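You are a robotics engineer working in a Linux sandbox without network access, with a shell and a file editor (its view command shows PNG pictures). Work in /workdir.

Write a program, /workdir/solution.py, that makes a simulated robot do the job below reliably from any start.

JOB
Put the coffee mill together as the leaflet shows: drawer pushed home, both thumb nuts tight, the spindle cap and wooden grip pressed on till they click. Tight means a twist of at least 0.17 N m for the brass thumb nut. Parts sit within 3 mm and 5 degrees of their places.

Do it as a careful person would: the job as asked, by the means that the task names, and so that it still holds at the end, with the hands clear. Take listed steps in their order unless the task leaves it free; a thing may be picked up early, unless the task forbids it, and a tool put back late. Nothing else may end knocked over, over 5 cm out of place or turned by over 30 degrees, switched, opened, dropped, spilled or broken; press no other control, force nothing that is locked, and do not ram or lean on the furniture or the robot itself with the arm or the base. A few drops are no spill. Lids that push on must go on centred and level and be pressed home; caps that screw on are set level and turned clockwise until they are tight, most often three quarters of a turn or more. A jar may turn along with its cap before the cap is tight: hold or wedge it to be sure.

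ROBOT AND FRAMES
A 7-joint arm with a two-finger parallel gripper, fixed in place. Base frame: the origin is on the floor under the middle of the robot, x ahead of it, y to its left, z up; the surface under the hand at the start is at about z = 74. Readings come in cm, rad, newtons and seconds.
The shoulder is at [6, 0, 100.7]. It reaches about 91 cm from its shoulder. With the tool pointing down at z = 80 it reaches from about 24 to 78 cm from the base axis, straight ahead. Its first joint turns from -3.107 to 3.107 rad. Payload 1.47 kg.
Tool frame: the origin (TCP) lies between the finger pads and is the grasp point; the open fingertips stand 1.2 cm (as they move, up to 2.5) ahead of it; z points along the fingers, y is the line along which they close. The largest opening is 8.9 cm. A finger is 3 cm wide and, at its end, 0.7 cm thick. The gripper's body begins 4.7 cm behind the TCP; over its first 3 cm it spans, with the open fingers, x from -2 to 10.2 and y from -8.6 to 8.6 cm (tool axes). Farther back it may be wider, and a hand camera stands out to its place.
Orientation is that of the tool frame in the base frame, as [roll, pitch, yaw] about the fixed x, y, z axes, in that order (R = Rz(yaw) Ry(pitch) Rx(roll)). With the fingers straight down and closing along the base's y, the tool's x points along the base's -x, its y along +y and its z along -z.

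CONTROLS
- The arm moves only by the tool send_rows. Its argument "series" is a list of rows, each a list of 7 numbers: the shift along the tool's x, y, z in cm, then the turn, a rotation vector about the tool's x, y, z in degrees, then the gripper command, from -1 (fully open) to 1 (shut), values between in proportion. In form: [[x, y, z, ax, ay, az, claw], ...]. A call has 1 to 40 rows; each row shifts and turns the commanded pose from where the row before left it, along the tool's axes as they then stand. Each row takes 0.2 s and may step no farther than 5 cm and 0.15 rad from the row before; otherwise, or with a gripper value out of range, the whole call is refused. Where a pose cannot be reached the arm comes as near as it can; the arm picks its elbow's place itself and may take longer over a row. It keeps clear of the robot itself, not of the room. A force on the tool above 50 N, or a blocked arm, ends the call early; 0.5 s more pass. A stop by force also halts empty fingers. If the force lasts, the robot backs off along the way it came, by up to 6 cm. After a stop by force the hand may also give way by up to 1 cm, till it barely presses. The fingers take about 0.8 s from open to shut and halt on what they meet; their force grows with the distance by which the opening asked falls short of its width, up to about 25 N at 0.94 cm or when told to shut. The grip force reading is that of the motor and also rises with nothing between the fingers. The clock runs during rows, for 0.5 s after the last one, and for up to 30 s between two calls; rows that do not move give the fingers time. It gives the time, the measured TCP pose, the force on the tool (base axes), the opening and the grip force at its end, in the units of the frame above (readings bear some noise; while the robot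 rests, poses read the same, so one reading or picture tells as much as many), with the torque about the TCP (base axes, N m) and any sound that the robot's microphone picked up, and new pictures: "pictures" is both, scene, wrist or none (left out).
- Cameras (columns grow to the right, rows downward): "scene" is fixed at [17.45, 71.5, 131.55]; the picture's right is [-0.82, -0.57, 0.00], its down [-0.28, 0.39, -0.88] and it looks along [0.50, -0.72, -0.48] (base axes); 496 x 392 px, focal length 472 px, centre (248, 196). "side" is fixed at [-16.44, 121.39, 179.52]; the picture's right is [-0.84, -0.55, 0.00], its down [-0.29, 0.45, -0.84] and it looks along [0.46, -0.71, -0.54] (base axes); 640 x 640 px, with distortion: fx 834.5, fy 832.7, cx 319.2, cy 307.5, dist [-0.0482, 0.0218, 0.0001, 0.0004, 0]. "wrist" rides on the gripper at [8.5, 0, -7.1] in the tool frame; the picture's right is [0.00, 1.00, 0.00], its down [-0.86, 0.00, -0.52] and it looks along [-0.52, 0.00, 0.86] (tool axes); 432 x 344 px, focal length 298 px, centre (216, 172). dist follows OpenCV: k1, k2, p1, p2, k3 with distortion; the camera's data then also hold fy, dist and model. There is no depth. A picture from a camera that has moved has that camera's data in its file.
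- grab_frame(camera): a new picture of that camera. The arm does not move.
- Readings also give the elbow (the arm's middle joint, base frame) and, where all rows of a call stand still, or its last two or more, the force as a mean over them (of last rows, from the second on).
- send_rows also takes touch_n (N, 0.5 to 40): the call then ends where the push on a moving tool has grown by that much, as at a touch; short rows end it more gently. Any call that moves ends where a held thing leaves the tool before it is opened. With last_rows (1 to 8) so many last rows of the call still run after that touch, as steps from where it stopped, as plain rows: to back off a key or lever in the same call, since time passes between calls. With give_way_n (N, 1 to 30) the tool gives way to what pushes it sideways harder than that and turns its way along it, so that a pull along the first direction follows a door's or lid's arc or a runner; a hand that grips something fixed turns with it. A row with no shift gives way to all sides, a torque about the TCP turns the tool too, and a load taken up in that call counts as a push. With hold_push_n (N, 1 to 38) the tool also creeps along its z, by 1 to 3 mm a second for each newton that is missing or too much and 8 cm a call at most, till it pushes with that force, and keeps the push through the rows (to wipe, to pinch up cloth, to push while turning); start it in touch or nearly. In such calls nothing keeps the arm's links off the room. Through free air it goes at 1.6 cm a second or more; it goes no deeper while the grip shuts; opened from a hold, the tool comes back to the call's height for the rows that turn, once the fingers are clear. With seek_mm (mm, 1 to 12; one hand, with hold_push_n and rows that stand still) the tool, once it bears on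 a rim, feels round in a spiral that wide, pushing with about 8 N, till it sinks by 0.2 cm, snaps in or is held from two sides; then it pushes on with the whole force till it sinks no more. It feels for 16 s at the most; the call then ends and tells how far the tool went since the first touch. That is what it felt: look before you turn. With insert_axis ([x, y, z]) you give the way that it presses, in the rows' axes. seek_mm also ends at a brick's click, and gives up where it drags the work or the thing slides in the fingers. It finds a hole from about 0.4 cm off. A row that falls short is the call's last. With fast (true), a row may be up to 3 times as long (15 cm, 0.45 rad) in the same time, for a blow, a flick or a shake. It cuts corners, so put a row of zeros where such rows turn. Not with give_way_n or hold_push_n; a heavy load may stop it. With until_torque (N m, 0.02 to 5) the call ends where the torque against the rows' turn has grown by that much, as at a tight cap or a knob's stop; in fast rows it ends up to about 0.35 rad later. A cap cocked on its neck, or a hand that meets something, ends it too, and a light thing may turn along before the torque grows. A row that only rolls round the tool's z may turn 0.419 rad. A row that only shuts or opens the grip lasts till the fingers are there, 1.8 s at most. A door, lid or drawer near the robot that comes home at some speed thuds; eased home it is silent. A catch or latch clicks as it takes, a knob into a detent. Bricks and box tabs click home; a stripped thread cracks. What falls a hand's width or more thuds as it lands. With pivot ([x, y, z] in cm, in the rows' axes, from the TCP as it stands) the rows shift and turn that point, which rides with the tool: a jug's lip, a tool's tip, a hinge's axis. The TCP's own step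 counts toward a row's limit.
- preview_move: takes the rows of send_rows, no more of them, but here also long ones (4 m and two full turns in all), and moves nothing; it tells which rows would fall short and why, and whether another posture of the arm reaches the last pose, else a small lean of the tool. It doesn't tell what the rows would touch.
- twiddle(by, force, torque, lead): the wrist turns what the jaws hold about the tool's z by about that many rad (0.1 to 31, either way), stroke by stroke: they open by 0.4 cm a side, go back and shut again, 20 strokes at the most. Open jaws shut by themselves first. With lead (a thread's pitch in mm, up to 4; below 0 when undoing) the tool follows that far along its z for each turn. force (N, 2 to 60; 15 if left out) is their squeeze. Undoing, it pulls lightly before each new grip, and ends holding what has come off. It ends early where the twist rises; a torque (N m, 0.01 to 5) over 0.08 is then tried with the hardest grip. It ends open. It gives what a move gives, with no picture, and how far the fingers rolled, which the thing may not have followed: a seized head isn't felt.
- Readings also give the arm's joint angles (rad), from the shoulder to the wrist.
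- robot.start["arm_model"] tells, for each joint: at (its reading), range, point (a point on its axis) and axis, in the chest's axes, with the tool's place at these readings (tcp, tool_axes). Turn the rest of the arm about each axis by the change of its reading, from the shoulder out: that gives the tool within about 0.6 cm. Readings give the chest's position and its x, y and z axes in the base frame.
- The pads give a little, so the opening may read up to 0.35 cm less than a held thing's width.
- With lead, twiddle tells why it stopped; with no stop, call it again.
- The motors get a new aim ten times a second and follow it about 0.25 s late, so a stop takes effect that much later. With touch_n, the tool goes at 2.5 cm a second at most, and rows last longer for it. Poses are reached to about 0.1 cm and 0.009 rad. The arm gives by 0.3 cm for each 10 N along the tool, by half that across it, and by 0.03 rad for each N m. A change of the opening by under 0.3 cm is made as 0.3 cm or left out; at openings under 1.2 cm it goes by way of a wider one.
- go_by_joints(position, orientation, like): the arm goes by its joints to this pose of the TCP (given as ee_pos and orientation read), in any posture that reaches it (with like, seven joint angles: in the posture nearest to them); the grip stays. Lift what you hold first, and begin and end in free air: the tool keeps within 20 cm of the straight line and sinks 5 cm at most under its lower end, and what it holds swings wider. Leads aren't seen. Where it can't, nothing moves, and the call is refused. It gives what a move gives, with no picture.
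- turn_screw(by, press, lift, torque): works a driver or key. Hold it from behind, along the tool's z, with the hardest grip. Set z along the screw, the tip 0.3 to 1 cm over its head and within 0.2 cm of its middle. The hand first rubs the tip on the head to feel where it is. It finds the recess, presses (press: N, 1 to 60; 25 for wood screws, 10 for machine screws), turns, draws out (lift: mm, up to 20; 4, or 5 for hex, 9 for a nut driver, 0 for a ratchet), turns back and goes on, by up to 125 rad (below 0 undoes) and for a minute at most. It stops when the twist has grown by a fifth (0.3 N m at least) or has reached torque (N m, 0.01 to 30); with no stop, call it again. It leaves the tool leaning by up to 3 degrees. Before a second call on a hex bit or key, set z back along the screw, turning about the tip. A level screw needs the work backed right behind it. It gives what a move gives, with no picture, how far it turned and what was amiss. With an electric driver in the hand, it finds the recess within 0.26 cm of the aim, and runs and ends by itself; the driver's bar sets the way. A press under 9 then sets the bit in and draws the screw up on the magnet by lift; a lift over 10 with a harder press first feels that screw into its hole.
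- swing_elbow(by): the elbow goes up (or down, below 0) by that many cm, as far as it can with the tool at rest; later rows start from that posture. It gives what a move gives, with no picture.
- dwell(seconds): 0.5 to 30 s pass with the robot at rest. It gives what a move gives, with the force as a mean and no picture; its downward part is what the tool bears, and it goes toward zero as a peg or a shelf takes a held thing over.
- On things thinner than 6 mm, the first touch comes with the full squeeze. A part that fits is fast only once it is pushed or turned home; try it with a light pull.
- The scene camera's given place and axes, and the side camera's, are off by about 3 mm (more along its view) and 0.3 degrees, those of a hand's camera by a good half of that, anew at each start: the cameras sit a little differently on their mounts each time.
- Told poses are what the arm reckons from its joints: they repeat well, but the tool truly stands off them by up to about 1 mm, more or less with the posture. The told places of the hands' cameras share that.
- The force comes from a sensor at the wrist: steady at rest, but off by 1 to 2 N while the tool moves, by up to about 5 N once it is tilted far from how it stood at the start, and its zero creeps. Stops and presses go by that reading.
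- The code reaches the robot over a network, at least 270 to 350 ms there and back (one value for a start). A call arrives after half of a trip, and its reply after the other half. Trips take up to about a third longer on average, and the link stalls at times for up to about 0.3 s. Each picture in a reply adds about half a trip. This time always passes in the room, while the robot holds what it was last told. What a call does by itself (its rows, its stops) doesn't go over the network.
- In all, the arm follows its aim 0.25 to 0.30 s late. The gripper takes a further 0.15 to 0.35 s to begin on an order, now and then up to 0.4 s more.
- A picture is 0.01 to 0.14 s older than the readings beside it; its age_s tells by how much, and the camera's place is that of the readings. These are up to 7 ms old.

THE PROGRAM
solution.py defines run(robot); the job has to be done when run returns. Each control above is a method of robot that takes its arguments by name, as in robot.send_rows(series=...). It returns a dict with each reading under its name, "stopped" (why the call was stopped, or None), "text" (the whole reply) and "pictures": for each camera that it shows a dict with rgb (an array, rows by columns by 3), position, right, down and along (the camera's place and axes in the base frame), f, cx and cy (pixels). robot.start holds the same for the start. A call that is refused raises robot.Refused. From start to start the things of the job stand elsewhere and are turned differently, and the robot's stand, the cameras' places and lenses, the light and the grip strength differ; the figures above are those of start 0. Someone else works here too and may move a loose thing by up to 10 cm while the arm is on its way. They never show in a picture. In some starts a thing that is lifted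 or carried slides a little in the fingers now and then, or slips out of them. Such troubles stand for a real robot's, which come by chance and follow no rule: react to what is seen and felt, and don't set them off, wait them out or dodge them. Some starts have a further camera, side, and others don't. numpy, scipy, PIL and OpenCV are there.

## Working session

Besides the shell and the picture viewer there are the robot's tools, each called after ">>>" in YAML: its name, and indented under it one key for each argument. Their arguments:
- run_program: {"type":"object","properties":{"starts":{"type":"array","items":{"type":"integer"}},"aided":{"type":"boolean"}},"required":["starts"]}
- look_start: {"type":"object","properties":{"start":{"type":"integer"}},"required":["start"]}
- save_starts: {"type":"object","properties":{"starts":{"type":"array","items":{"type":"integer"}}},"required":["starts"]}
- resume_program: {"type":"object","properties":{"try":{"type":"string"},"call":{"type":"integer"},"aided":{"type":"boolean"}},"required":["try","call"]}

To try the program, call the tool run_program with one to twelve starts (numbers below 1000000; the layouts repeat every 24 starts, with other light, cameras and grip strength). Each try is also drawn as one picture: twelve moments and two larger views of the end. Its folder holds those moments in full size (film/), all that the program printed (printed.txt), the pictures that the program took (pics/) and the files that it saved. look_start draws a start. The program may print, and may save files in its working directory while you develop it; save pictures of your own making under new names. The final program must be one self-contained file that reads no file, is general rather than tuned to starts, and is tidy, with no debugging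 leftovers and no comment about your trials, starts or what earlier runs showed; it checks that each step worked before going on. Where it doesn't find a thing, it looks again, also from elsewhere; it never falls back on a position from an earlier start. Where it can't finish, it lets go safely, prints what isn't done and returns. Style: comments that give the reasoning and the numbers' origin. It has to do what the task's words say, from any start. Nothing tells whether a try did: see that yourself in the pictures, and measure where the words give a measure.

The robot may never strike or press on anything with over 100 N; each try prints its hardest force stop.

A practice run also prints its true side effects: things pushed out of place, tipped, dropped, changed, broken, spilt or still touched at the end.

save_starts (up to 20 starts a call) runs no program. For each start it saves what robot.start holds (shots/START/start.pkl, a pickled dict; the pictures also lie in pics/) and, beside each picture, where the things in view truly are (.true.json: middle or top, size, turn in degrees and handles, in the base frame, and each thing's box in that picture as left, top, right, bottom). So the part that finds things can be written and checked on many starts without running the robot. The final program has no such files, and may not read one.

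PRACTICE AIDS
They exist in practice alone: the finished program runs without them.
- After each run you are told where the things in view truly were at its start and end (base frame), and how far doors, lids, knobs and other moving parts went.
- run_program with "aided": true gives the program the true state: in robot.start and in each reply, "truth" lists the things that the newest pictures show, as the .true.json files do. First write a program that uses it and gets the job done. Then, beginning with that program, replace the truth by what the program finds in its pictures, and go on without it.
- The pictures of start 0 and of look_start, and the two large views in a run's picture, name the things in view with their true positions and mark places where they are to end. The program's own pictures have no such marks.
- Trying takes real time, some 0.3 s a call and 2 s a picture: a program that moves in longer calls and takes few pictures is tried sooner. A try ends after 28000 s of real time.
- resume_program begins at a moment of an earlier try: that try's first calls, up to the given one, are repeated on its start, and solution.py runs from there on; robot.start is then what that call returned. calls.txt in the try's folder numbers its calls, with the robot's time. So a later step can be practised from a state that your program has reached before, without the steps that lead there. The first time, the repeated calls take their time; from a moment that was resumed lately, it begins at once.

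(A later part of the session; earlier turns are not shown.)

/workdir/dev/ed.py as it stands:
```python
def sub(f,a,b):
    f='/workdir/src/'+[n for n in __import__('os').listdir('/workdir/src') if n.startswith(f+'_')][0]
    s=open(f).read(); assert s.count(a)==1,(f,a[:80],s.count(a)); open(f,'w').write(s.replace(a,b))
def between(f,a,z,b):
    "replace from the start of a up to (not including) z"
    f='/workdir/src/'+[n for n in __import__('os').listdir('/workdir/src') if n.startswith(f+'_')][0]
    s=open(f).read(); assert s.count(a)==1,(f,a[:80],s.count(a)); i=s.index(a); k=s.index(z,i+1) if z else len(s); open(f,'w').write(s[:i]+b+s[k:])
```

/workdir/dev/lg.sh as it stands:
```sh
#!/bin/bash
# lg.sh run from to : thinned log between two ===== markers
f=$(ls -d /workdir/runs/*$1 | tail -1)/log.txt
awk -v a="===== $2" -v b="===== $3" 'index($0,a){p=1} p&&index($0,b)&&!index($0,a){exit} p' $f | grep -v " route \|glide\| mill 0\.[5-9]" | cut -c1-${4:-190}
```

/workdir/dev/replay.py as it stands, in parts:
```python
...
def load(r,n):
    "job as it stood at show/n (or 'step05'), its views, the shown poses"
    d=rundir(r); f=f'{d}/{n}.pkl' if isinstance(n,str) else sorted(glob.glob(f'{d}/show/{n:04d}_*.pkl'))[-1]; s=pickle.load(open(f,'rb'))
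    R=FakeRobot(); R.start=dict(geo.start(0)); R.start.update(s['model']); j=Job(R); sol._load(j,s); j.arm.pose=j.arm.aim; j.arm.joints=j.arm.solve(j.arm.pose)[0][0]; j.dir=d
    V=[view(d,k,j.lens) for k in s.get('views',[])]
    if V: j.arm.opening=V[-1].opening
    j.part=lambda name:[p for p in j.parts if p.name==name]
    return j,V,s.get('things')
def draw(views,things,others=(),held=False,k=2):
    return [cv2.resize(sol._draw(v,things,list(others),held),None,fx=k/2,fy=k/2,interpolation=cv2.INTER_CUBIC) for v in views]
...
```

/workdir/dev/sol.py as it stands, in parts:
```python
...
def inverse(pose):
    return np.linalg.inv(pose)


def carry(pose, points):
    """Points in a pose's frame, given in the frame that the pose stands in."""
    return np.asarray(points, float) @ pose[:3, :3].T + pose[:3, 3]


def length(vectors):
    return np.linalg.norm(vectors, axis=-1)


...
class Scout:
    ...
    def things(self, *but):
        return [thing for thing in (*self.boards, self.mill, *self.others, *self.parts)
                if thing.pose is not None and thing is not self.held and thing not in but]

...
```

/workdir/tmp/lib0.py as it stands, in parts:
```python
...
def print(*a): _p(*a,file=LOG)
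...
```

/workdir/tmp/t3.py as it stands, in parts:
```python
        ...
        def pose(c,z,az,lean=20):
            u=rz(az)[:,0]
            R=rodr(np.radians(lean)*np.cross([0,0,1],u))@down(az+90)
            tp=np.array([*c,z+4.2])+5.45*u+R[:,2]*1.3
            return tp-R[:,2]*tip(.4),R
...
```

>>> run_program:
  starts: [120,123,124,125,127,128,131,133,135,136]
  aided: true

```text
start 120: the program ran to its end; ended at 2303 s after 1166 calls; force stops 0; side effects: none; picture: runs/033_start120/film.png
truly, at the start (base frame, cm): coffee mill middle [70.3, -8.8, 81.9], turned -91.0 degrees; ring burr middle [75.4, 10.9, 76.1], turned 180.0 degrees; mill spindle middle [74.5, 5.5, 81.4], turned -90.0 degrees; coil spring middle [70.1, 3.9, 75.8], turned 165.0 degrees; spring collar middle [68.0, 9.5, 75.8], turned -90.0 degrees; bean hopper middle [80.6, 31.7, 76.5], turned -128.0 degrees; brass pillar middle [69.6, 33.1, 76.3], turned 31.0 degrees; hopper lid middle [80.1, -31.2, 75.9], turned -90.0 degrees; brass pillar middle [68.5, 24.8, 77.1], turned -10.0 degrees; hopper lid middle [69.4, -27.5, 75.9], turned 105.0 degrees; iron bridge middle [56.0, 16.0, 76.0], turned -90.0 degrees; bearing bush middle [58.4, 31.2, 74.7], turned 79.0 degrees; setting wheel middle [61.5, 8.0, 75.8], turned -90.0 degrees; fibre washer middle [57.0, -29.0, 75.7], turned -90.0 degrees; crank handle middle [63.5, -31.0, 76.4], turned -90.0 degrees; mill drawer middle [73.2, -55.0, 76.9], turned 104.0 degrees
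truly, at the end (base frame, cm): coffee mill middle [55.7, -11.1, 81.9], turned -91.0 degrees; ring burr middle [55.9, -11.1, 83.1], turned -132.0 degrees; mill spindle middle [55.9, -11.0, 86.7], turned -100.0 degrees; coil spring middle [55.8, -10.9, 85.4], turned 73.0 degrees; spring collar middle [55.9, -11.0, 86.8], turned -126.0 degrees; bean hopper middle [56.0, -11.2, 85.5], turned -127.0 degrees; brass pillar middle [55.8, -17.8, 85.3], turned -20.0 degrees; hopper lid middle [52.5, -11.0, 88.4], turned 87.0 degrees; brass pillar middle [56.0, -4.3, 85.3], turned -64.0 degrees; hopper lid middle [59.5, -11.3, 88.4], turned -91.0 degrees; iron bridge middle [55.9, -11.1, 88.1], turned 89.0 degrees; bearing bush middle [55.9, -11.0, 88.5], turned -34.0 degrees; setting wheel middle [55.9, -11.0, 89.7], turned -101.0 degrees; fibre washer middle [55.9, -11.0, 90.3], turned -55.0 degrees; crank handle middle [55.2, -15.1, 91.9], turned -100.0 degrees; mill drawer middle [53.5, -10.9, 77.6], turned -91.0 degrees
Trying again: the fingers closed to 0.0 cm on the drawer, not to 1.0
Trying again: the spring has slid too far in the fingers
Trying again: the bush does not go into its place
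Trying again: the grip is not in line with its place
Trying again: the fingers can't get at the grip
Trying again: the fingers can't get at the grip
Trying again: the fingers can't get at the grip
Trying again: the fingers can't get at the grip
Trying again: the fingers can't get at the grip
Trying again: the fingers can't get at the grip
Trying again: the fingers can't get at the grip
Trying again: the fingers can't get at the grip
Trying again: the fingers can't get at the grip
Stopped: the grip did not get into its place.  Not done: grip

start 123: the program ran to its end; ended at 1954 s after 1052 calls; force stops 0; side effects: none; picture: runs/033_start123/film.png
truly, at the start (base frame, cm): coffee mill middle [68.3, -5.3, 81.9], turned 90.0 degrees; ring burr middle [61.7, 40.9, 75.3], turned 7.0 degrees; mill spindle middle [69.5, 10.5, 81.4], turned -90.0 degrees; coil spring middle [65.7, 33.5, 75.8], turned 147.0 degrees; spring collar middle [63.0, 14.5, 75.8], turned -90.0 degrees; bean hopper middle [76.3, 31.8, 76.9], turned 92.0 degrees; brass pillar middle [70.8, 16.9, 77.1], turned 96.0 degrees; hopper lid middle [75.1, -26.2, 75.9], turned -90.0 degrees; brass pillar middle [77.1, 16.9, 77.1], turned 162.0 degrees; hopper lid middle [65.0, -22.0, 75.9], turned -93.0 degrees; iron bridge middle [51.0, 21.0, 76.0], turned -90.0 degrees; bearing bush middle [55.2, 39.8, 74.7], turned -72.0 degrees; setting wheel middle [56.5, 13.0, 75.8], turned -90.0 degrees; fibre washer middle [52.0, -24.0, 75.7], turned -90.0 degrees; crank handle middle [58.5, -26.0, 76.4], turned -90.0 degrees; mill drawer middle [58.1, -48.5, 77.0], turned -82.0 degrees
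truly, at the end (base frame, cm): coffee mill middle [55.8, -6.2, 81.9], turned -89.0 degrees; ring burr middle [56.0, -6.2, 83.1], turned -44.0 degrees; mill spindle middle [56.0, -6.2, 86.7], turned -151.0 degrees; coil spring middle [56.0, -6.2, 85.4], turned 51.0 degrees; spring collar middle [56.0, -6.2, 86.8], turned -137.0 degrees; bean hopper middle [56.0, -6.3, 85.5], turned 69.0 degrees; brass pillar middle [56.0, 0.6, 85.3], turned 66.0 degrees; hopper lid middle [52.7, -6.5, 88.4], turned 91.0 degrees; brass pillar middle [56.1, -13.0, 85.3], turned 144.0 degrees; hopper lid middle [59.4, -6.0, 88.4], turned -87.0 degrees; iron bridge middle [56.0, -6.1, 88.1], turned 91.0 degrees; bearing bush middle [56.0, -6.2, 88.5], turned -143.0 degrees; setting wheel middle [56.0, -6.2, 89.7], turned -121.0 degrees; fibre washer middle [56.0, -6.2, 90.3], turned -76.0 degrees; crank handle middle [55.9, -10.4, 91.9], turned -91.0 degrees; mill drawer middle [53.7, -6.2, 77.6], turned -89.0 degrees
Trying again: the fingers closed to 0.0 cm on the nut, not to 2.4
Trying again: the grip is not in line with its place
The mill is put together.

start 124: the program ran to its end; ended at 1816 s after 962 calls; force stops 0; side effects: none; picture: runs/033_start124/film.png
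truly, at the start (base frame, cm): coffee mill middle [59.0, -15.0, 81.9], turned 173.0 degrees; ring burr middle [81.5, 22.2, 75.3], turned 179.0 degrees; mill spindle middle [69.5, 0.5, 81.4], turned -90.0 degrees; coil spring middle [74.6, -0.6, 75.8], turned 63.0 degrees; spring collar middle [63.0, 4.5, 75.8], turned -90.0 degrees; bean hopper middle [70.8, 15.5, 76.9], turned -72.0 degrees; brass pillar middle [61.5, 1.0, 77.1], turned -67.0 degrees; hopper lid middle [75.1, -36.2, 75.9], turned -90.0 degrees; brass pillar middle [61.9, 28.1, 74.8], turned -180.0 degrees; hopper lid middle [67.3, -36.2, 75.9], turned -90.0 degrees; iron bridge middle [51.0, 11.0, 76.0], turned -90.0 degrees; bearing bush middle [56.6, 15.4, 75.5], turned 129.0 degrees; setting wheel middle [56.5, 3.0, 75.8], turned -90.0 degrees; fibre washer middle [52.0, -34.0, 75.7], turned -90.0 degrees; crank handle middle [58.5, -36.0, 76.4], turned -90.0 degrees; mill drawer middle [64.0, -54.3, 77.2], turned 115.0 degrees
truly, at the end (base frame, cm): coffee mill middle [55.7, -16.2, 81.9], turned -95.0 degrees; ring burr middle [55.8, -16.2, 83.1], turned 154.0 degrees; mill spindle middle [55.8, -16.2, 86.7], turned -98.0 degrees; coil spring middle [56.0, -16.3, 85.4], turned -1.0 degrees; spring collar middle [55.8, -16.2, 86.8], turned -124.0 degrees; bean hopper middle [55.7, -16.2, 85.5], turned -137.0 degrees; brass pillar middle [56.4, -9.5, 85.3], turned -72.0 degrees; hopper lid middle [52.5, -16.0, 88.4], turned 85.0 degrees; brass pillar middle [55.2, -23.0, 85.3], turned -79.0 degrees; hopper lid middle [59.1, -16.5, 88.4], turned -94.0 degrees; iron bridge middle [55.9, -16.2, 88.1], turned 86.0 degrees; bearing bush middle [55.8, -16.2, 88.5], turned 78.0 degrees; setting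 wheel middle [55.8, -16.2, 89.7], turned -124.0 degrees; fibre washer middle [55.8, -16.2, 90.3], turned -72.0 degrees; crank handle middle [55.2, -20.3, 91.9], turned -98.0 degrees; mill drawer middle [53.5, -16.1, 77.6], turned -95.0 degrees
Trying again: the nut has not come tight
Trying again: the mill is not where it was
The mill is put together.

start 125: the program ran to its end; ended at 995 s after 423 calls; force stops 0; side effects: none; picture: runs/033_start125/film.png
truly, at the start (base frame, cm): coffee mill middle [65.1, -1.0, 81.9], turned -161.0 degrees; ring burr middle [63.6, 38.8, 76.1], turned -41.0 degrees; mill spindle middle [69.5, 15.5, 81.4], turned -90.0 degrees; coil spring middle [67.4, 21.4, 75.8], turned -163.0 degrees; spring collar middle [63.0, 19.5, 75.8], turned -90.0 degrees; bean hopper middle [78.0, 33.0, 76.9], turned -135.0 degrees; brass pillar middle [66.7, 44.4, 76.3], turned -177.0 degrees; hopper lid middle [75.1, -21.2, 75.9], turned -90.0 degrees; brass pillar middle [65.1, 10.1, 74.8], turned -2.0 degrees; hopper lid middle [67.3, -21.2, 75.9], turned -90.0 degrees; iron bridge middle [51.0, 26.0, 76.0], turned -90.0 degrees; bearing bush middle [54.4, 45.7, 74.7], turned -12.0 degrees; setting wheel middle [56.5, 18.0, 75.8], turned -90.0 degrees; fibre washer middle [52.0, -19.0, 75.7], turned -90.0 degrees; crank handle middle [58.5, -21.0, 76.4], turned -90.0 degrees; mill drawer middle [64.0, -40.7, 77.2], turned 28.0 degrees
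truly, at the end (base frame, cm): coffee mill middle [55.7, -1.2, 81.9], turned -95.0 degrees; ring burr middle [56.0, -1.2, 83.1], turned -106.0 degrees; mill spindle middle [55.9, -1.2, 86.6], turned -114.0 degrees; coil spring middle [55.9, -1.3, 85.4], turned -176.0 degrees; spring collar middle [56.0, -1.2, 86.8], turned -114.0 degrees; bean hopper middle [78.0, 33.0, 76.9], turned -135.0 degrees; brass pillar middle [66.7, 44.4, 76.3], turned -177.0 degrees; hopper lid middle [75.1, -21.2, 75.9], turned -90.0 degrees; brass pillar middle [62.5, 11.4, 74.8], turned -84.0 degrees; hopper lid middle [67.3, -21.2, 75.9], turned -90.0 degrees; iron bridge middle [51.0, 26.0, 76.0], turned -90.0 degrees; bearing bush middle [54.4, 45.7, 74.7], turned -12.0 degrees; setting wheel middle [56.5, 18.0, 75.8], turned -90.0 degrees; fibre washer middle [52.0, -19.0, 75.7], turned -90.0 degrees; crank handle middle [58.5, -21.0, 76.4], turned -90.0 degrees; mill drawer middle [53.6, -1.0, 77.6], turned -95.0 degrees
Trying again: the fingers can't get at the pillar
Trying again: the fingers can't get at the pillar
Trying again: the fingers can't get at the pillar
Trying again: the fingers can't get at the pillar
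Trying again: the fingers can't get at the pillar
Trying again: the fingers can't get at the pillar
Trying again: the fingers can't get at the pillar
Trying again: the fingers can't get at the pillar
Trying again: the fingers can't get at the pillar
Trying again: the fingers can't get at the pillar
Trying again: the fingers can't get at the pillar
Trying again: the fingers can't get at the pillar
Stopped: the pillar did not get into its place.  Not done: pillar, pillar, hopper, bridge, bush, nut, nut, lid, lid, wheel, washer, crank, cap, grip

start 127: the program ran to its end; ended at 3140 s after 1623 calls; force stops 0; side effects: none; picture: runs/033_start127/film.png
truly, at the start (base frame, cm): coffee mill middle [70.8, -9.5, 81.9], turned -177.0 degrees; ring burr middle [62.2, 22.0, 76.1], turned 15.0 degrees; mill spindle middle [69.5, 5.5, 81.4], turned -90.0 degrees; coil spring middle [61.9, 36.4, 75.0], turned -152.0 degrees; spring collar middle [63.0, 9.5, 75.8], turned -90.0 degrees; bean hopper middle [72.3, 22.8, 76.9], turned -90.0 degrees; brass pillar middle [69.4, 1.3, 76.3], turned -19.0 degrees; hopper lid middle [75.1, -31.2, 75.9], turned -90.0 degrees; brass pillar middle [81.6, 22.3, 76.3], turned -170.0 degrees; hopper lid middle [67.3, -31.2, 75.9], turned -90.0 degrees; iron bridge middle [51.0, 16.0, 76.0], turned -90.0 degrees; bearing bush middle [55.2, 34.7, 74.7], turned 19.0 degrees; setting wheel middle [56.5, 8.0, 75.8], turned -90.0 degrees; fibre washer middle [52.0, -29.0, 75.7], turned -90.0 degrees; crank handle middle [59.0, -28.2, 76.4], turned -94.0 degrees; mill drawer middle [70.2, -51.2, 77.2], turned -77.0 degrees
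truly, at the end (base frame, cm): coffee mill middle [56.0, -11.2, 81.9], turned -89.0 degrees; ring burr middle [56.2, -11.2, 83.1], turned -1.0 degrees; mill spindle middle [56.3, -11.3, 86.7], turned -139.0 degrees; coil spring middle [56.1, -11.3, 85.4], turned -27.0 degrees; spring collar middle [56.2, -11.3, 86.8], turned -114.0 degrees; bean hopper middle [56.2, -11.3, 85.5], turned -134.0 degrees; brass pillar middle [56.1, -4.4, 85.3], turned -35.0 degrees; hopper lid middle [53.0, -11.4, 88.4], turned 91.0 degrees; brass pillar middle [56.5, -18.0, 85.3], turned -179.0 degrees; hopper lid middle [59.6, -11.2, 88.4], turned -89.0 degrees; iron bridge middle [56.3, -11.2, 88.1], turned 91.0 degrees; bearing bush middle [56.3, -11.3, 88.5], turned -30.0 degrees; setting wheel middle [56.3, -11.3, 89.7], turned -113.0 degrees; fibre washer middle [56.3, -11.3, 90.3], turned -68.0 degrees; crank handle middle [57.1, -15.5, 91.9], turned -79.0 degrees; mill drawer middle [53.9, -11.2, 77.6], turned -89.0 degrees
Trying again: the spring is not in line with its place
Trying again: the bush slipped out of the fingers
Trying again: the bush does not go into its place
Trying again: the nut does not go into its place
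Trying again: the nut has not come tight
Trying again: the nut has not come tight
Trying again: the cap does not go into its place
Trying again: the mill is not where it was
Trying again: the grip is not in line with its place
Trying again: the fingers can't get at the grip
Trying again: the fingers can't get at the grip
Trying again: the fingers can't get at the grip
Trying again: the fingers can't get at the grip
Trying again: the fingers can't get at the grip
Trying again: the fingers can't get at the grip
Trying again: the fingers can't get at the grip
Trying again: the fingers can't get at the grip
Stopped: the grip did not get into its place.  Not done: grip

start 128: the program ran to its end; ended at 3172 s after 1425 calls; force stops 0; side effects: none; picture: runs/033_start128/film.png
truly, at the start (base frame, cm): coffee mill middle [70.3, -16.9, 81.9], turned -90.0 degrees; ring burr middle [73.7, 5.9, 76.1], turned -63.0 degrees; mill spindle middle [69.5, 0.5, 81.4], turned -90.0 degrees; coil spring middle [64.8, 24.3, 75.8], turned -118.0 degrees; spring collar middle [63.0, 4.5, 75.8], turned -90.0 degrees; bean hopper middle [76.7, 26.8, 76.5], turned 17.0 degrees; brass pillar middle [68.1, 4.9, 77.1], turned 3.0 degrees; hopper lid middle [74.8, -36.7, 75.9], turned -90.0 degrees; brass pillar middle [65.6, -3.4, 76.3], turned 36.0 degrees; hopper lid middle [67.0, -36.7, 75.9], turned -90.0 degrees; iron bridge middle [51.0, 11.0, 76.0], turned -90.0 degrees; bearing bush middle [48.5, 23.6, 75.5], turned -99.0 degrees; setting wheel middle [56.5, 3.0, 75.8], turned -90.0 degrees; fibre washer middle [51.7, -34.6, 75.7], turned -90.0 degrees; crank handle middle [57.5, -34.2, 76.4], turned -81.0 degrees; mill drawer middle [64.9, -55.3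, 77.2], turned 11.0 degrees
truly, at the end (base frame, cm): coffee mill middle [55.8, -16.2, 81.9], turned -90.0 degrees; ring burr middle [55.9, -16.3, 83.1], turned -77.0 degrees; mill spindle middle [55.9, -16.3, 86.7], turned -96.0 degrees; coil spring middle [56.0, -16.2, 85.4], turned 173.0 degrees; spring collar middle [55.9, -16.2, 86.8], turned -93.0 degrees; bean hopper middle [55.9, -16.3, 85.5], turned -16.0 degrees; brass pillar middle [55.9, -23.0, 85.3], turned -43.0 degrees; hopper lid middle [52.4, -16.3, 88.4], turned 88.0 degrees; brass pillar middle [56.0, -9.3, 85.3], turned 9.0 degrees; hopper lid middle [59.4, -16.3, 88.4], turned -90.0 degrees; iron bridge middle [56.0, -16.2, 88.1], turned 89.0 degrees; bearing bush middle [55.9, -16.2, 88.5], turned -148.0 degrees; setting wheel middle [55.9, -16.2, 89.7], turned -112.0 degrees; fibre washer middle [55.9, -16.2, 90.3], turned -82.0 degrees; crank handle middle [55.5, -20.4, 91.9], turned -96.0 degrees; mill drawer middle [53.6, -16.2, 77.6], turned -90.0 degrees
Trying again: the nut has not come tight
Trying again: the nut has not come tight
Trying again: the nut has not come tight
Trying again: the nut has not come tight
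Trying again: the nut has not come tight
Trying again: the nut has not come tight
Trying again: the nut has not come tight
Trying again: the nut has not come tight
Trying again: the nut has not come tight
Trying again: the nut has not come tight
Trying again: the nut has not come tight
Trying again: the nut has not come tight
Trying again: the nut has not come tight
Trying again: the nut has not come tight
Trying again: the grip is not in line with its place
Trying again: the grip is caught on something
Trying again: the fingers can't get at the grip
Trying again: the fingers can't get at the grip
Trying again: the grip is nowhere to be seen
Trying again: the grip is caught on something
Trying again: the fingers can't get at the grip
Trying again: the fingers can't get at the grip
Trying again: the fingers can't get at the grip
Stopped: the grip did not get into its place.  Not done: grip

start 131: the program ran to its end; ended at 1505 s after 792 calls; force stops 0; side effects: none; picture: runs/033_start131/film.png
truly, at the start (base frame, cm): coffee mill middle [72.9, -3.9, 81.9], turned 5.0 degrees; ring burr middle [75.7, 9.2, 76.1], turned 96.0 degrees; mill spindle middle [69.5, 10.5, 81.4], turned -90.0 degrees; coil spring middle [62.8, 38.7, 75.0], turned -161.0 degrees; spring collar middle [63.0, 14.5, 75.8], turned -90.0 degrees; bean hopper middle [78.3, 27.8, 76.9], turned 89.0 degrees; brass pillar middle [76.3, 16.9, 77.1], turned 161.0 degrees; hopper lid middle [75.1, -26.2, 75.9], turned -90.0 degrees; brass pillar middle [71.5, 15.5, 77.1], turned 82.0 degrees; hopper lid middle [65.6, -26.0, 75.9], turned -74.0 degrees; iron bridge middle [51.0, 21.0, 76.0], turned -90.0 degrees; bearing bush middle [47.2, 32.2, 75.0], turned -68.0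 degrees; setting wheel middle [56.5, 13.0, 75.8], turned -90.0 degrees; fibre washer middle [52.0, -24.0, 75.7], turned -90.0 degrees; crank handle middle [58.5, -26.0, 76.4], turned -90.0 degrees; mill drawer middle [63.2, -38.7, 77.2], turned -89.0 degrees
truly, at the end (base frame, cm): coffee mill middle [55.4, -5.7, 81.9], turned -85.0 degrees; ring burr middle [55.6, -5.7, 83.1], turned 53.0 degrees; mill spindle middle [55.6, -5.6, 86.6], turned -117.0 degrees; coil spring middle [55.7, -5.5, 85.4], turned -179.0 degrees; spring collar middle [55.5, -5.7, 86.8], turned -99.0 degrees; bean hopper middle [55.5, -5.7, 85.5], turned -3.0 degrees; brass pillar middle [56.2, -12.4, 85.3], turned 144.0 degrees; hopper lid middle [75.1, -26.2, 75.9], turned -90.0 degrees; brass pillar middle [55.0, 1.1, 85.3], turned 65.0 degrees; hopper lid middle [65.6, -26.0, 75.9], turned -74.0 degrees; iron bridge middle [55.5, -5.7, 88.1], turned 95.0 degrees; bearing bush middle [55.5, -5.7, 88.5], turned -77.0 degrees; setting wheel middle [56.5, 13.0, 75.8], turned -90.0 degrees; fibre washer middle [52.0, -24.0, 75.7], turned -90.0 degrees; crank handle middle [58.5, -26.0, 76.4], turned -90.0 degrees; mill drawer middle [53.3, -6.0, 77.6], turned -85.0 degrees
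Trying again: the burr slipped out of the fingers
Trying again: the nut slipped out of the fingers
Trying again: the nut has not come tight
Trying again: the nut has not come tight
Trying again: the nut has not come tight
Trying again: the nut is not in line with its place
Trying again: the nut is caught on something
Trying again: the nut is caught on something
Trying again: the nut is caught on something
Trying again: the nut is caught on something
Trying again: the nut is caught on something
Stopped: the nut did not get into its place.  Not done: nut, nut, lid, lid, wheel, washer, crank, cap, grip

start 133: the program ran to its end; ended at 1314 s after 570 calls; force stops 2, the hardest at 50 N; side effects: none; picture: runs/033_start133/film.png
truly, at the start (base frame, cm): coffee mill middle [68.6, -6.4, 81.9], turned -93.0 degrees; ring burr middle [73.3, 16.7, 76.1], turned 145.0 degrees; mill spindle middle [69.5, 10.5, 81.4], turned -90.0 degrees; coil spring middle [61.9, 26.2, 75.8], turned 46.0 degrees; spring collar middle [63.0, 14.5, 75.8], turned -90.0 degrees; bean hopper middle [72.3, 27.8, 76.9], turned -90.0 degrees; brass pillar middle [70.6, 38.7, 76.3], turned 28.0 degrees; hopper lid middle [75.1, -26.2, 75.9], turned -90.0 degrees; brass pillar middle [73.3, 6.6, 76.3], turned 100.0 degrees; hopper lid middle [67.3, -26.2, 75.9], turned -90.0 degrees; iron bridge middle [51.0, 21.0, 76.0], turned -90.0 degrees; bearing bush middle [57.0, 20.0, 75.5], turned -90.0 degrees; setting wheel middle [56.5, 13.0, 75.8], turned -90.0 degrees; fibre washer middle [52.0, -24.0, 75.7], turned -90.0 degrees; crank handle middle [58.5, -26.0, 76.4], turned -90.0 degrees; mill drawer middle [70.7, -39.4, 77.2], turned 85.0 degrees
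truly, at the end (base frame, cm): coffee mill middle [55.8, -6.1, 81.9], turned -90.0 degrees; ring burr middle [56.0, -6.1, 83.1], turned 129.0 degrees; mill spindle middle [56.0, -6.1, 86.6], turned -113.0 degrees; coil spring middle [60.0, -5.5, 84.2], turned 97.0 degrees; spring collar middle [55.9, -6.2, 84.8], turned -118.0 degrees; bean hopper middle [72.3, 27.8, 76.9], turned -90.0 degrees; brass pillar middle [70.6, 38.7, 76.3], turned 28.0 degrees; hopper lid middle [75.1, -26.2, 75.9], turned -90.0 degrees; brass pillar middle [73.3, 6.6, 76.3], turned 100.0 degrees; hopper lid middle [67.3, -26.2, 75.9], turned -90.0 degrees; iron bridge middle [51.0, 21.0, 76.0], turned -90.0 degrees; bearing bush middle [57.0, 20.0, 75.5], turned -90.0 degrees; setting wheel middle [56.5, 13.0, 75.8], turned -90.0 degrees; fibre washer middle [52.0, -24.0, 75.7], turned -90.0 degrees; crank handle middle [58.5, -26.0, 76.4], turned -90.0 degrees; mill drawer middle [53.6, -6.0, 77.6], turned -90.0 degrees
Trying again: the drawer slipped out of the fingers
Trying again: the collar is not in line with its place
Trying again: the fingers can't get at the collar
Trying again: the fingers can't get at the collar
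Trying again: the fingers can't get at the collar
Trying again: the fingers can't get at the collar
Trying again: the fingers can't get at the collar
Trying again: the fingers can't get at the collar
Trying again: the fingers can't get at the collar
Trying again: the fingers can't get at the collar
Trying again: the fingers can't get at the collar
Stopped: the collar did not get into its place.  Not done: collar, pillar, pillar, hopper, bridge, bush, nut, nut, lid, lid, wheel, washer, crank, cap, grip

start 135: the program ran to its end; ended at 3053 s after 1559 calls; force stops 0; side effects: none; picture: runs/033_start135/film.png
truly, at the start (base frame, cm): coffee mill middle [70.1, 3.0, 81.9], turned -98.0 degrees; ring burr middle [84.7, 26.7, 75.9], turned -130.0 degrees; mill spindle middle [74.5, 20.5, 81.4], turned -90.0 degrees; coil spring middle [73.3, 31.7, 75.8], turned 71.0 degrees; spring collar middle [68.0, 24.5, 75.8], turned -90.0 degrees; bean hopper middle [78.9, 43.0, 76.9], turned -153.0 degrees; brass pillar middle [73.9, 15.1, 76.3], turned -161.0 degrees; hopper lid middle [80.1, -16.2, 75.9], turned -90.0 degrees; brass pillar middle [73.0, 25.8, 77.1], turned 161.0 degrees; hopper lid middle [72.3, -16.2, 75.9], turned -90.0 degrees; iron bridge middle [56.0, 31.0, 76.0], turned -90.0 degrees; bearing bush middle [53.4, 42.4, 75.5], turned 43.0 degrees; setting wheel middle [61.5, 23.0, 75.8], turned -90.0 degrees; fibre washer middle [57.0, -14.0, 75.7], turned -90.0 degrees; crank handle middle [63.5, -16.0, 76.4], turned -90.0 degrees; mill drawer middle [68.4, -35.9, 77.2], turned -111.0 degrees
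truly, at the end (base frame, cm): coffee mill middle [55.6, 4.0, 81.9], turned -92.0 degrees; ring burr middle [55.8, 3.9, 83.1], turned 172.0 degrees; mill spindle middle [55.8, 3.9, 86.7], turned -92.0 degrees; coil spring middle [55.8, 4.0, 85.4], turned 55.0 degrees; spring collar middle [55.8, 3.9, 86.8], turned -73.0 degrees; bean hopper middle [55.7, 3.9, 85.5], turned -129.0 degrees; brass pillar middle [56.1, 10.7, 85.3], turned -162.0 degrees; hopper lid middle [52.4, 3.8, 88.4], turned 88.0 degrees; brass pillar middle [55.7, -2.8, 85.3], turned 130.0 degrees; hopper lid middle [59.2, 3.8, 88.4], turned -91.0 degrees; iron bridge middle [55.9, 4.0, 88.1], turned -91.0 degrees; bearing bush middle [55.8, 4.0, 88.5], turned -80.0 degrees; setting wheel middle [55.7, 3.9, 89.7], turned -110.0 degrees; fibre washer middle [55.8, 3.9, 90.3], turned -74.0 degrees; crank handle middle [55.6, -0.2, 91.9], turned -92.0 degrees; mill drawer middle [53.5, 4.0, 77.6], turned -92.0 degrees
Trying again: the bush has slid too far in the fingers
Trying again: the bush has slid too far in the fingers
Trying again: the bush has slid too far in the fingers
Trying again: the bush has slid too far in the fingers
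Trying again: the bush has slid too far in the fingers
Trying again: the bush does not go into its place
Trying again: the bush has slid too far in the fingers
Trying again: there is no place to put the bush down
Trying again: the nut has not come tight
Trying again: the nut has not come tight
Trying again: the lid has slid too far in the fingers
Trying again: the washer slipped out of the fingers
Trying again: the crank has slid too far in the fingers
Trying again: the grip is not in line with its place
Trying again: the fingers can't get at the grip
Trying again: the fingers can't get at the grip
Trying again: the fingers closed to 2.3 cm on the grip, not to 2.8
Trying again: the fingers can't get at the grip
Trying again: the fingers can't get at the grip
Trying again: the fingers can't get at the grip
Trying again: the fingers can't get at the grip
Trying again: the fingers can't get at the grip
Trying again: the fingers can't get at the grip
Stopped: the grip did not get into its place.  Not done: grip

start 136: the program ran to its end; ended at 2331 s after 1220 calls; force stops 0; side effects: none; picture: runs/033_start136/film.png
truly, at the start (base frame, cm): coffee mill middle [67.5, 4.0, 81.9], turned -90.0 degrees; ring burr middle [80.1, 34.0, 75.8], turned -5.0 degrees; mill spindle middle [69.5, 20.5, 81.4], turned -90.0 degrees; coil spring middle [69.7, 14.9, 75.0], turned -176.0 degrees; spring collar middle [63.0, 24.5, 75.8], turned -90.0 degrees; bean hopper middle [70.4, 37.7, 76.9], turned 90.0 degrees; brass pillar middle [66.2, 51.0, 76.3], turned -14.0 degrees; hopper lid middle [75.1, -16.2, 75.9], turned -90.0 degrees; brass pillar middle [71.1, 47.4, 76.3], turned 87.0 degrees; hopper lid middle [67.3, -16.2, 75.9], turned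 -90.0 degrees; iron bridge middle [51.0, 31.0, 76.0], turned -90.0 degrees; bearing bush middle [48.1, 49.5, 74.7], turned 179.0 degrees; setting wheel middle [56.5, 23.0, 75.8], turned -90.0 degrees; fibre washer middle [52.0, -14.0, 75.7], turned -90.0 degrees; crank handle middle [59.4, -13.0, 76.4], turned -54.0 degrees; mill drawer middle [66.2, -33.5, 77.2], turned -41.0 degrees
truly, at the end (base frame, cm): coffee mill middle [55.8, 4.0, 81.9], turned -91.0 degrees; ring burr middle [56.0, 4.0, 83.1], turned -61.0 degrees; mill spindle middle [56.0, 4.0, 86.7], turned -90.0 degrees; coil spring middle [56.1, 4.1, 85.4], turned -171.0 degrees; spring collar middle [56.1, 4.0, 86.8], turned -66.0 degrees; bean hopper middle [56.0, 4.1, 85.5], turned 142.0 degrees; brass pillar middle [55.8, -2.8, 85.3], turned -58.0 degrees; hopper lid middle [52.6, 4.1, 88.4], turned 89.0 degrees; brass pillar middle [56.1, 10.7, 85.3], turned 12.0 degrees; hopper lid middle [59.4, 4.2, 88.4], turned -90.0 degrees; iron bridge middle [56.0, 4.0, 88.1], turned -91.0 degrees; bearing bush middle [56.0, 4.1, 88.5], turned 122.0 degrees; setting wheel middle [56.0, 4.1, 89.7], turned -126.0 degrees; fibre washer middle [56.0, 4.1, 90.3], turned -60.0 degrees; crank handle middle [56.1, -0.1, 92.0], turned -90.0 degrees; mill drawer middle [53.6, 3.9, 77.6], turned -91.0 degrees
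Trying again: the hopper slipped out of the fingers
Trying again: the bridge slipped out of the fingers
Trying again: the bush does not go into its place
Stopped: the cap did not get into its place.  Not done: cap, grip
```

```bash
cd /workdir
for s in 120 123 124 127; do echo == $s; dev/lg.sh 033_start$s grip zzz 160 | grep -v "confirm\|gauge\|true \| take \|mill 0" | awk '{print} /TROUBLE|END/{exit}' | cut -c8-; done
```

```text
== 120
#988 ===== grip cpu 88
#993 plan grip 12.5 (1.1, 44, 45)
#1001 grip 2.73 2.76 [-0.01  0.02 -0.  ]
#1009 guide crank [0.27] [ 0.03  0.08 19.05] [-2.12  1.12 -0.43]
#1011 gate 19.75 0 19.08 [0.5 0.5 0.9] [ 0.03 -0.02]
#1013 stall? 17.68 17.949999999971638 [0.3 0.7 1.1]
#1013 lowered 17.68 17.949999999971638 [0.3 0.7 1.1]
#1015    ! send_rows  ['heard: thud'] open 4.29
#1023 guide crank [0.18] [ 0.03  0.08 19.05] [-2.12  1.12 -0.43]
#1023 examine grip [0.11, 0.17] short 5.93 aside 0.05 askew 1.3
#1023 TROUBLE the grip is not in line with its place
== 123
#940 ===== grip cpu 74
#945 plan grip 24.0 None
#951 grip 2.75 2.76 [-0.05 -0.04 -0.1 ]
#953 put_down grip [ 38.   -38.    75.34] 82 0 12.4
#966 plan grip 10.3 (1.2, 48, 30)
#974 grip 2.72 2.76 [0.02 0.07 0.  ]
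#983 guide crank [0.62] [ 0.24  0.01 19.14] [-1.18  3.62 -0.28]
#986 gate 19.75 0 19.48 [ 0.9 -0.9  1.8] [ 0.06 -0.01]
#988 guide crank [0.6] [ 0.21  0.04 19.11] [-1.69  4.22 -1.25]
#990 gate 19.75 1 19.05 [ 0.7  0.7 -0.3] [-0.12  0.02]
#993 stall? 17.88 17.949999999709448 [0.7 0.1 2. ]
#993 lowered 17.88 17.949999999709448 [0.7 0.1 2. ]
#1002 guide crank [0.67] [ 0.15 -0.22 19.12] [5.64 3.83 0.27]
#1002 examine grip [0.67, 0.52] short 0.09 aside 0.29 askew 10.6
#1002 TROUBLE the grip is not in line with its place
== 124
#903 ===== grip cpu 77
#908 plan grip 20.2 (1.3, 14, 75)
#914 grip 2.72 2.76 [-0.04  0.09  0.06]
#922 guide crank [0.6] [ 0.12 -0.37 19.11] [1.17 3.78 0.64]
#925 gate 19.75 0 19.49 [2.7 0.4 0.3] [ 0.06 -0.05]
#927 guide crank [0.57] [ 0.27 -0.38 19.18] [3.93 4.92 0.94]
#929 gate 19.75 1 19.02 [ 2.7  1.  -0.8] [-0.14  0.01]
#932 stall? 18.11 17.949999999875416 [ 2.2 -0.3  1.7]
#932 lowered 18.11 17.949999999875416 [ 2.2 -0.3  1.7]
#945 guide crank [0.67] [ 0.16 -0.1  19.05] [-1.09  5.6  -1.73]
#945 examine grip [0.55, 0.56] short 0.36 aside 0.28 askew 4.2
#952 press 8 [ 0.08 -0.06 -0.12] [-0.5 -1.1  6.9] 
#953    ! send_rows  ['heard: snap'] open 0.0
#953 press 14 [ 0.12 -0.16 -0.22] [-0.5 -1.1 12.9] heard: snap
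#960 guide crank [0.6] [ 0.23 -0.1  19.02] [-1.2   4.99 -2.69]
#960 examine grip [0.58, 0.57] short 0.22 aside 0.02 askew 2.3
#962 END cpu 80
== 127
#1418 ===== grip cpu 126
#1424 plan grip 14.1 (3.1, 42, 45)
#1432 grip 2.72 2.76 [ 0.01 -0.1   0.02]
#1438 TROUBLE the mill is not where it was
```

```bash
cd /workdir; export OMP_NUM_THREADS=1 OPENBLAS_NUM_THREADS=1; ls runs/033_start120/show | grep -A12 "^0992" | grep jpg | tr '\n' ' '; ls runs/033_start127/show | grep  "^14[34]" | grep jpg | tr '\n' ' '; python - <<'EOF'
import cv2,glob,numpy as np
def im(p): return cv2.imread(glob.glob('/workdir/runs/'+p)[0])
a=im('033_start120/show/1009_sight*.jpg'); b=im('033_start123/show/0983_sight*.jpg'); c=im('033_start123/show/1002_exa*.jpg'); d=im('033_start120/show/1023_exa*.jpg')
cv2.imwrite('/workdir/tmp/z.png',cv2.resize(np.vstack([np.hstack([a,b]),np.hstack([d[:,:864],c[:,:864]])]),None,fx=.8,fy=.8,interpolation=cv2.INTER_AREA))
EOF
dev/lg.sh 033_start120 crank grip 160 | grep "examine\|lowered\|press\|true crank\|true spindle cap" | tail -12
```

```text
1434_gauge_grip.jpg 1437_gauge_grip.jpg 1443_gauge_grip.jpg 1735.1 #926       true crank handle [63.5, -31.0, 76.4] tilt 0 yaw -90.0 mine-true [-0.04 -0.    0.06] tilt 0.4
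1744.7 #931       true crank handle [63.5, -31.0, 79.4] tilt 0 yaw -90.0 mine-true [-0.05 -0.02 -0.  ] tilt 0.4
1750.1 #934       true crank handle [55.8, -15.3, 97.1] tilt 0 yaw -91.0 mine-true [ 0.03 -0.    0.06] tilt 0.1
1750.1 #934       true crank handle [55.8, -15.3, 97.1] tilt 0 yaw -91.0 mine-true [ 0.03 -0.    0.06] tilt 0.1
1764.5 #940 lowered 16.6 16.550000000000015 [ 1.4 -0.6  0.5]
1776.9 #948 examine crank [0.62, 0.62] short 0.01 aside 0.11 askew 2.0
1776.9 #948       true crank handle [55.8, -15.1, 92.1] tilt 1 yaw -91.0 mine-true [-0.02 -0.04  0.03] tilt 2.4
1811.1 #966 lowered 18.26 18.299999999970407 [ 0.7 -0.9  2.6]
1824.7 #974 examine cap [0.66, 0.66] short 0.05 aside 0.14 askew 6.0
1841.6 #980 press 8 [ 0.12 -0.03 -0.06] [ 0.5 -1.2  8.3] 
1844.9 #981 press 14 [ 0.13 -0.1  -0.15] [-1.7  0.3 14.3] heard: snap
1855.3 #988 examine cap [0.7, 0.69] short -0.08 aside 0.08 askew 2.9
```

View /workdir/tmp/z.png

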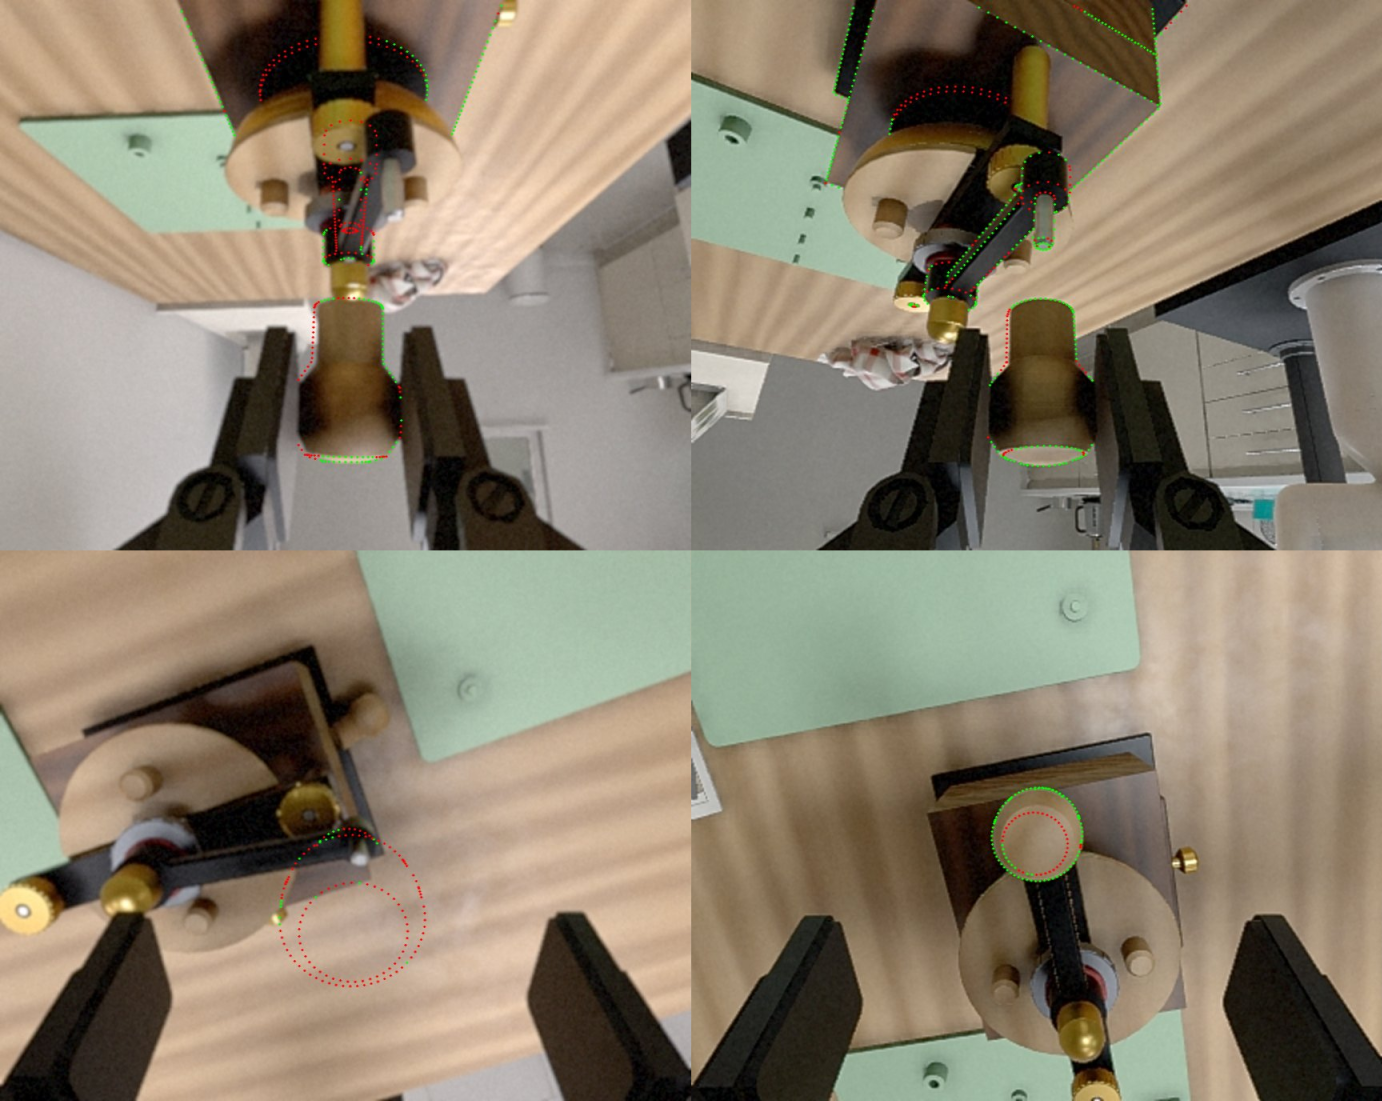

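```bash
cd /workdir; export OMP_NUM_THREADS=1 OPENBLAS_NUM_THREADS=1; cat > tmp/a.py <<'EOF'
import sys; sys.path.insert(0,'dev')
from replay import *
import re
ims=[]
for s,name in ((120,'grip'),(125,'pillar'),(127,'grip'),(128,'grip'),(135,'grip'),(136,'cap')):
    f=sorted(glob.glob(f'runs/033_start{s}/show/*confirm_{name}.pkl'))[-1]; n=int(f.split('/')[-1][:4])
    j,V,T=load(f'033_start{s}',n)
    ps=[p for p in j.part(name) if p.seat is None]; p=min(ps,key=lambda p:length(p.middle-carry(T[0],p.shape.middle)) if p.pose is not None else 99); p.pose=T[0]
    print(s,n,name,'mid',p.middle,'in mill',carry(inverse(j.mill.pose),p.middle),'axis',j.mill.pose[:3,:3].T@p.pose[:3,2])
    ims.append(draw(V[:1],[p],j.things(p),k=1)[0])
cv2.imwrite('tmp/z.png',np.vstack([np.hstack(ims[0:3]),np.hstack(ims[3:6])]))
EOF
python tmp/a.py; dev/lg.sh 033_start136 cap zzz 160 | grep "plan\|put_down\|confirm" | head -7
```

```text
120 1158 grip mid [ 55.84 -10.98  91.45] in mill [-0.1   0.01 17.45] axis [-0.05 -0.01 -1.  ]
125 414 pillar mid [62.48 11.34 74.69] in mill [-13.1    5.49   0.7 ] axis [-0.21  0.98 -0.01]
127 1616 grip mid [ 56.32 -11.35  91.35] in mill [ 0.2   0.04 17.37] axis [-0.04 -0.01 -1.  ]
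128 1418 grip mid [ 55.74 -16.3   91.45] in mill [ 0.1  -0.19 17.44] axis [-0.04 -0.09 -0.99]
135 1552 grip mid [55.7   3.88 91.52] in mill [ 0.1  -0.09 17.52] axis [-0.05 -0.01 -1.  ]
136 1201 cap mid [ 40.38 -25.57  74.86] in mill [ 29.75 -15.09   0.87] axis [-0.6  -0.8   0.02]
1947.0 #1012 confirm cap [0.74, 0.53, 0.74] (array([ 46.59, -18.91,  74.9 ]), 88)
1947.0 #1012 plan cap 24.0 None
1965.1 #1020 put_down cap [ 40.  -18.   74.9] 90 0 12.8
1985.8 #1033 confirm cap [0.65, 0.49, 0.63] (array([ 39.88, -17.99,  74.93]), 84)
1985.8 #1033 plan cap 24.0 None
2003.7 #1041 put_down cap [ 40.  -22.   74.9] 90 0 12.4
2024.5 #1054 confirm cap [0.64, 0.49, 0.65] (array([ 40.06, -21.99,  74.9 ]), 86)
```

View /workdir/tmp/z.png

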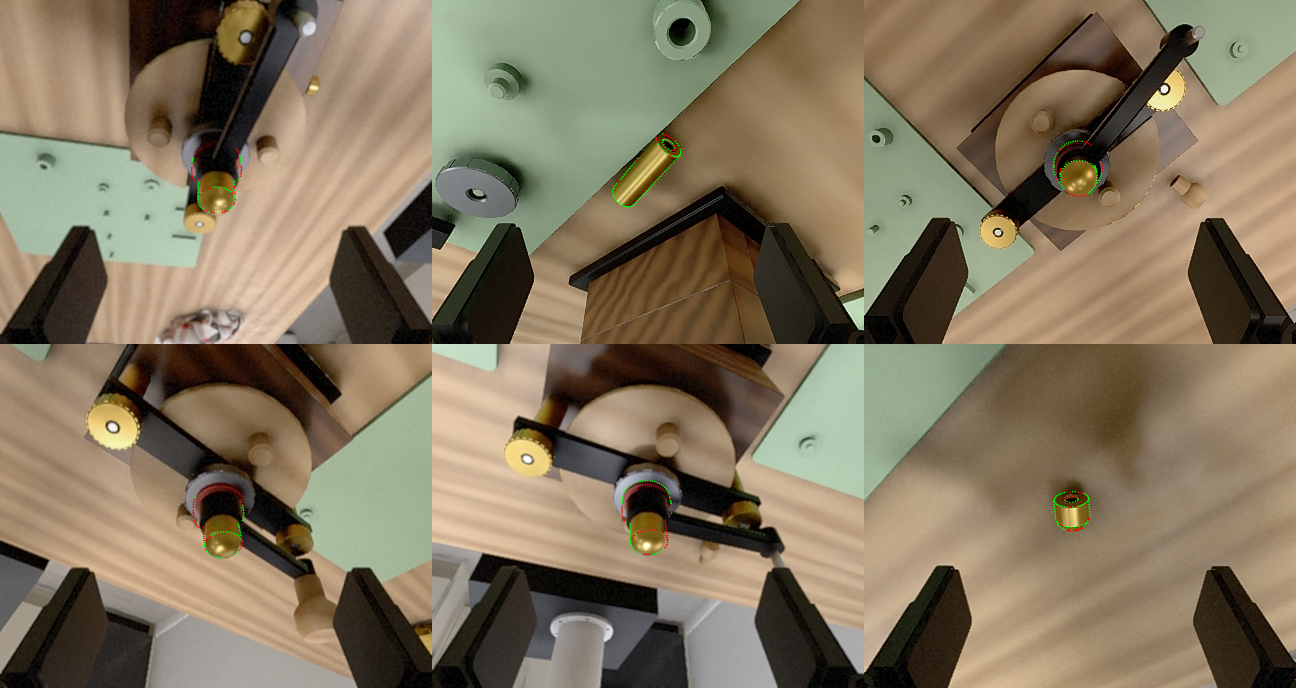

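```bash
cd /workdir; for s in 128 131 124; do echo == $s; dev/lg.sh 033_start$s nut lid 125 | grep "stroke\|twiddle\|examine\|TROUB\|lowered\|true brass thumb nut.*tilt" | grep -v "^.*! send" | awk '/true/{l=$0;next} /examine/{print; getline; print; next} {print}' | sed 's/the twist at the wrist//; s/\[0.0.*|f/f/' | awk '/TROUBLE the nut has/{n++} {a[NR]=$0} n==1&&!k{k=NR} END{for(i=k-20;i<=k+4;i++) if(i>0&&a[i]!~/stroke [2-9] T|stroke 1[0-2] T/)print a[i]}' | cut -c8-; done
```

```text
== 128
#481 lowered 15.11 15.299999999464504 [ 0.  -1.6 -1.4]
#489 examine nut [0.72, 0.75] short 0.57 aside 0.06 askew 3.0
#495 stroke 0 True 2.41 [-0.04 -0.08  3.13] [-2.4 -1.2  2.4] 
#500 stroke 1 True 2.38 [-0.04 -0.05  3.01] [-2.4 -1.1  0.9] 
#530 stroke 7 False 2.38 [0.11 0.15 2.84] [-1.8  0.5  1.1] stopped in row 6: the torque grew by the amount as
#531    ! twiddle  ['fingers rolled: 6.004', 'strokes: 4'] open 3.56
#531 twiddle  : [-0.02, -0.01, 100.7]|chest axes: [[1.0, 0.0, 0.0], fingers rolled: 
#534 TROUBLE the nut has not come tight
#544 examine nut [0.42, 0.77] short -0.05 aside 0.05 askew 2.8
#550 stroke 0 False 2.38 [-0.01  0.01  2.89] [-1.3  0.3  0.7] stopped in row 2: the torque grew by the amount as
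#551    ! twiddle  ['fingers rolled: 6.004', 'strokes: 3'] open 3.56
#551 twiddle  : [-0.02, -0.01, 100.7]|chest axes: [[1.0, 0.0, 0.0], fingers rolled: 
== 131
#537 TROUBLE the nut slipped out of the fingers
#570 lowered 15.08 15.299999999231474 [0.1 1.  0.3]
#578 examine nut [0.75, 0.75] short 0.58 aside 0.06 askew 3.1
#584 stroke 0 True 2.35 [ 0.05 -0.06  3.06] [-2.1 -1.2  3.6] 
#589 stroke 1 True 2.4 [ 0.01 -0.06  2.95] [ 1.  -2.6  0. ] 
#619 stroke 7 False 2.35 [0.1  0.14 2.76] [ 0.9 -1.1 -0.2] stopped in row 6: the torque grew by the amount as
#620    ! twiddle  ['fingers rolled: 6.004', 'strokes: 4'] open 3.55
#620 twiddle   [-0.01, -0.01, 100.71]|chest axes: [[1.0, 0.0, 0.0], fingers rolled: 
#623 TROUBLE the nut has not come tight
#633 examine nut [0.35, 0.78] short -0.06 aside 0.07 askew 3.2
#639 stroke 0 False 2.35 [ 0.04 -0.01  2.82] [0.3 0.5 0. ] stopped in row 3: the torque grew by the amount as
#640    ! twiddle  ['fingers rolled: 6.004', 'strokes: 6'] open 3.55
#640 twiddle   [-0.01, -0.01, 100.71]|chest axes: [[1.0, 0.0, 0.0], fingers rolled: 
== 124
#546 stroke 7 False 2.36 [0.09 0.01 2.54] [-0.8 -1.3 -0.2] stopped in row 6: the torque grew by the amount as
#547    ! twiddle  rose to the torque asked for ['fingers rolled: 0.401', 'strokes: 2'] open 3.5
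#547 twiddle  rose to the torque asked for .0, 0.0], fingers rolled: 0.401|stro
#555 examine nut [0.4, 0.78] short -0.08 aside 0.05 askew 2.2
#575 lowered 15.03 15.299999999482864 [-0.3 -0.2  0.2]
#583 examine nut [0.75, 0.75] short 0.52 aside 0.01 askew 1.6
#589 stroke 0 True 2.4 [ 0.05 -0.01  2.98] [0.2 0.1 2.7] 
#594 stroke 1 True 2.36 [ 0.05 -0.    2.89] [2.6 0.9 0. ] 
#624 stroke 7 False 2.36 [-0.19 -0.14  2.79] [ 0.4  0.4 -0.2] stopped in row 6: the torque grew by the amount as
#625    ! twiddle  ['fingers rolled: 6.004', 'strokes: 5'] open 3.56
#625 twiddle  : [-0.03, -0.01, 100.7]|chest axes: [[1.0, 0.0, 0.0], fingers rolled: 
#628 TROUBLE the nut has not come tight
#638 examine nut [0.41, 0.77] short -0.07 aside 0.04 askew 2.6
#644 stroke 0 False 2.36 [ 0.06 -0.06  2.87] [ 0.7 -0.8  0.1] stopped in row 2: the torque grew by the amount as
#645    ! twiddle  rose to the torque asked for ['fingers rolled: 5.428', 'strokes: 4'] open 3.5
#645 twiddle  rose to the torque asked for .0, 0.0], fingers rolled: 5.428|stro
```

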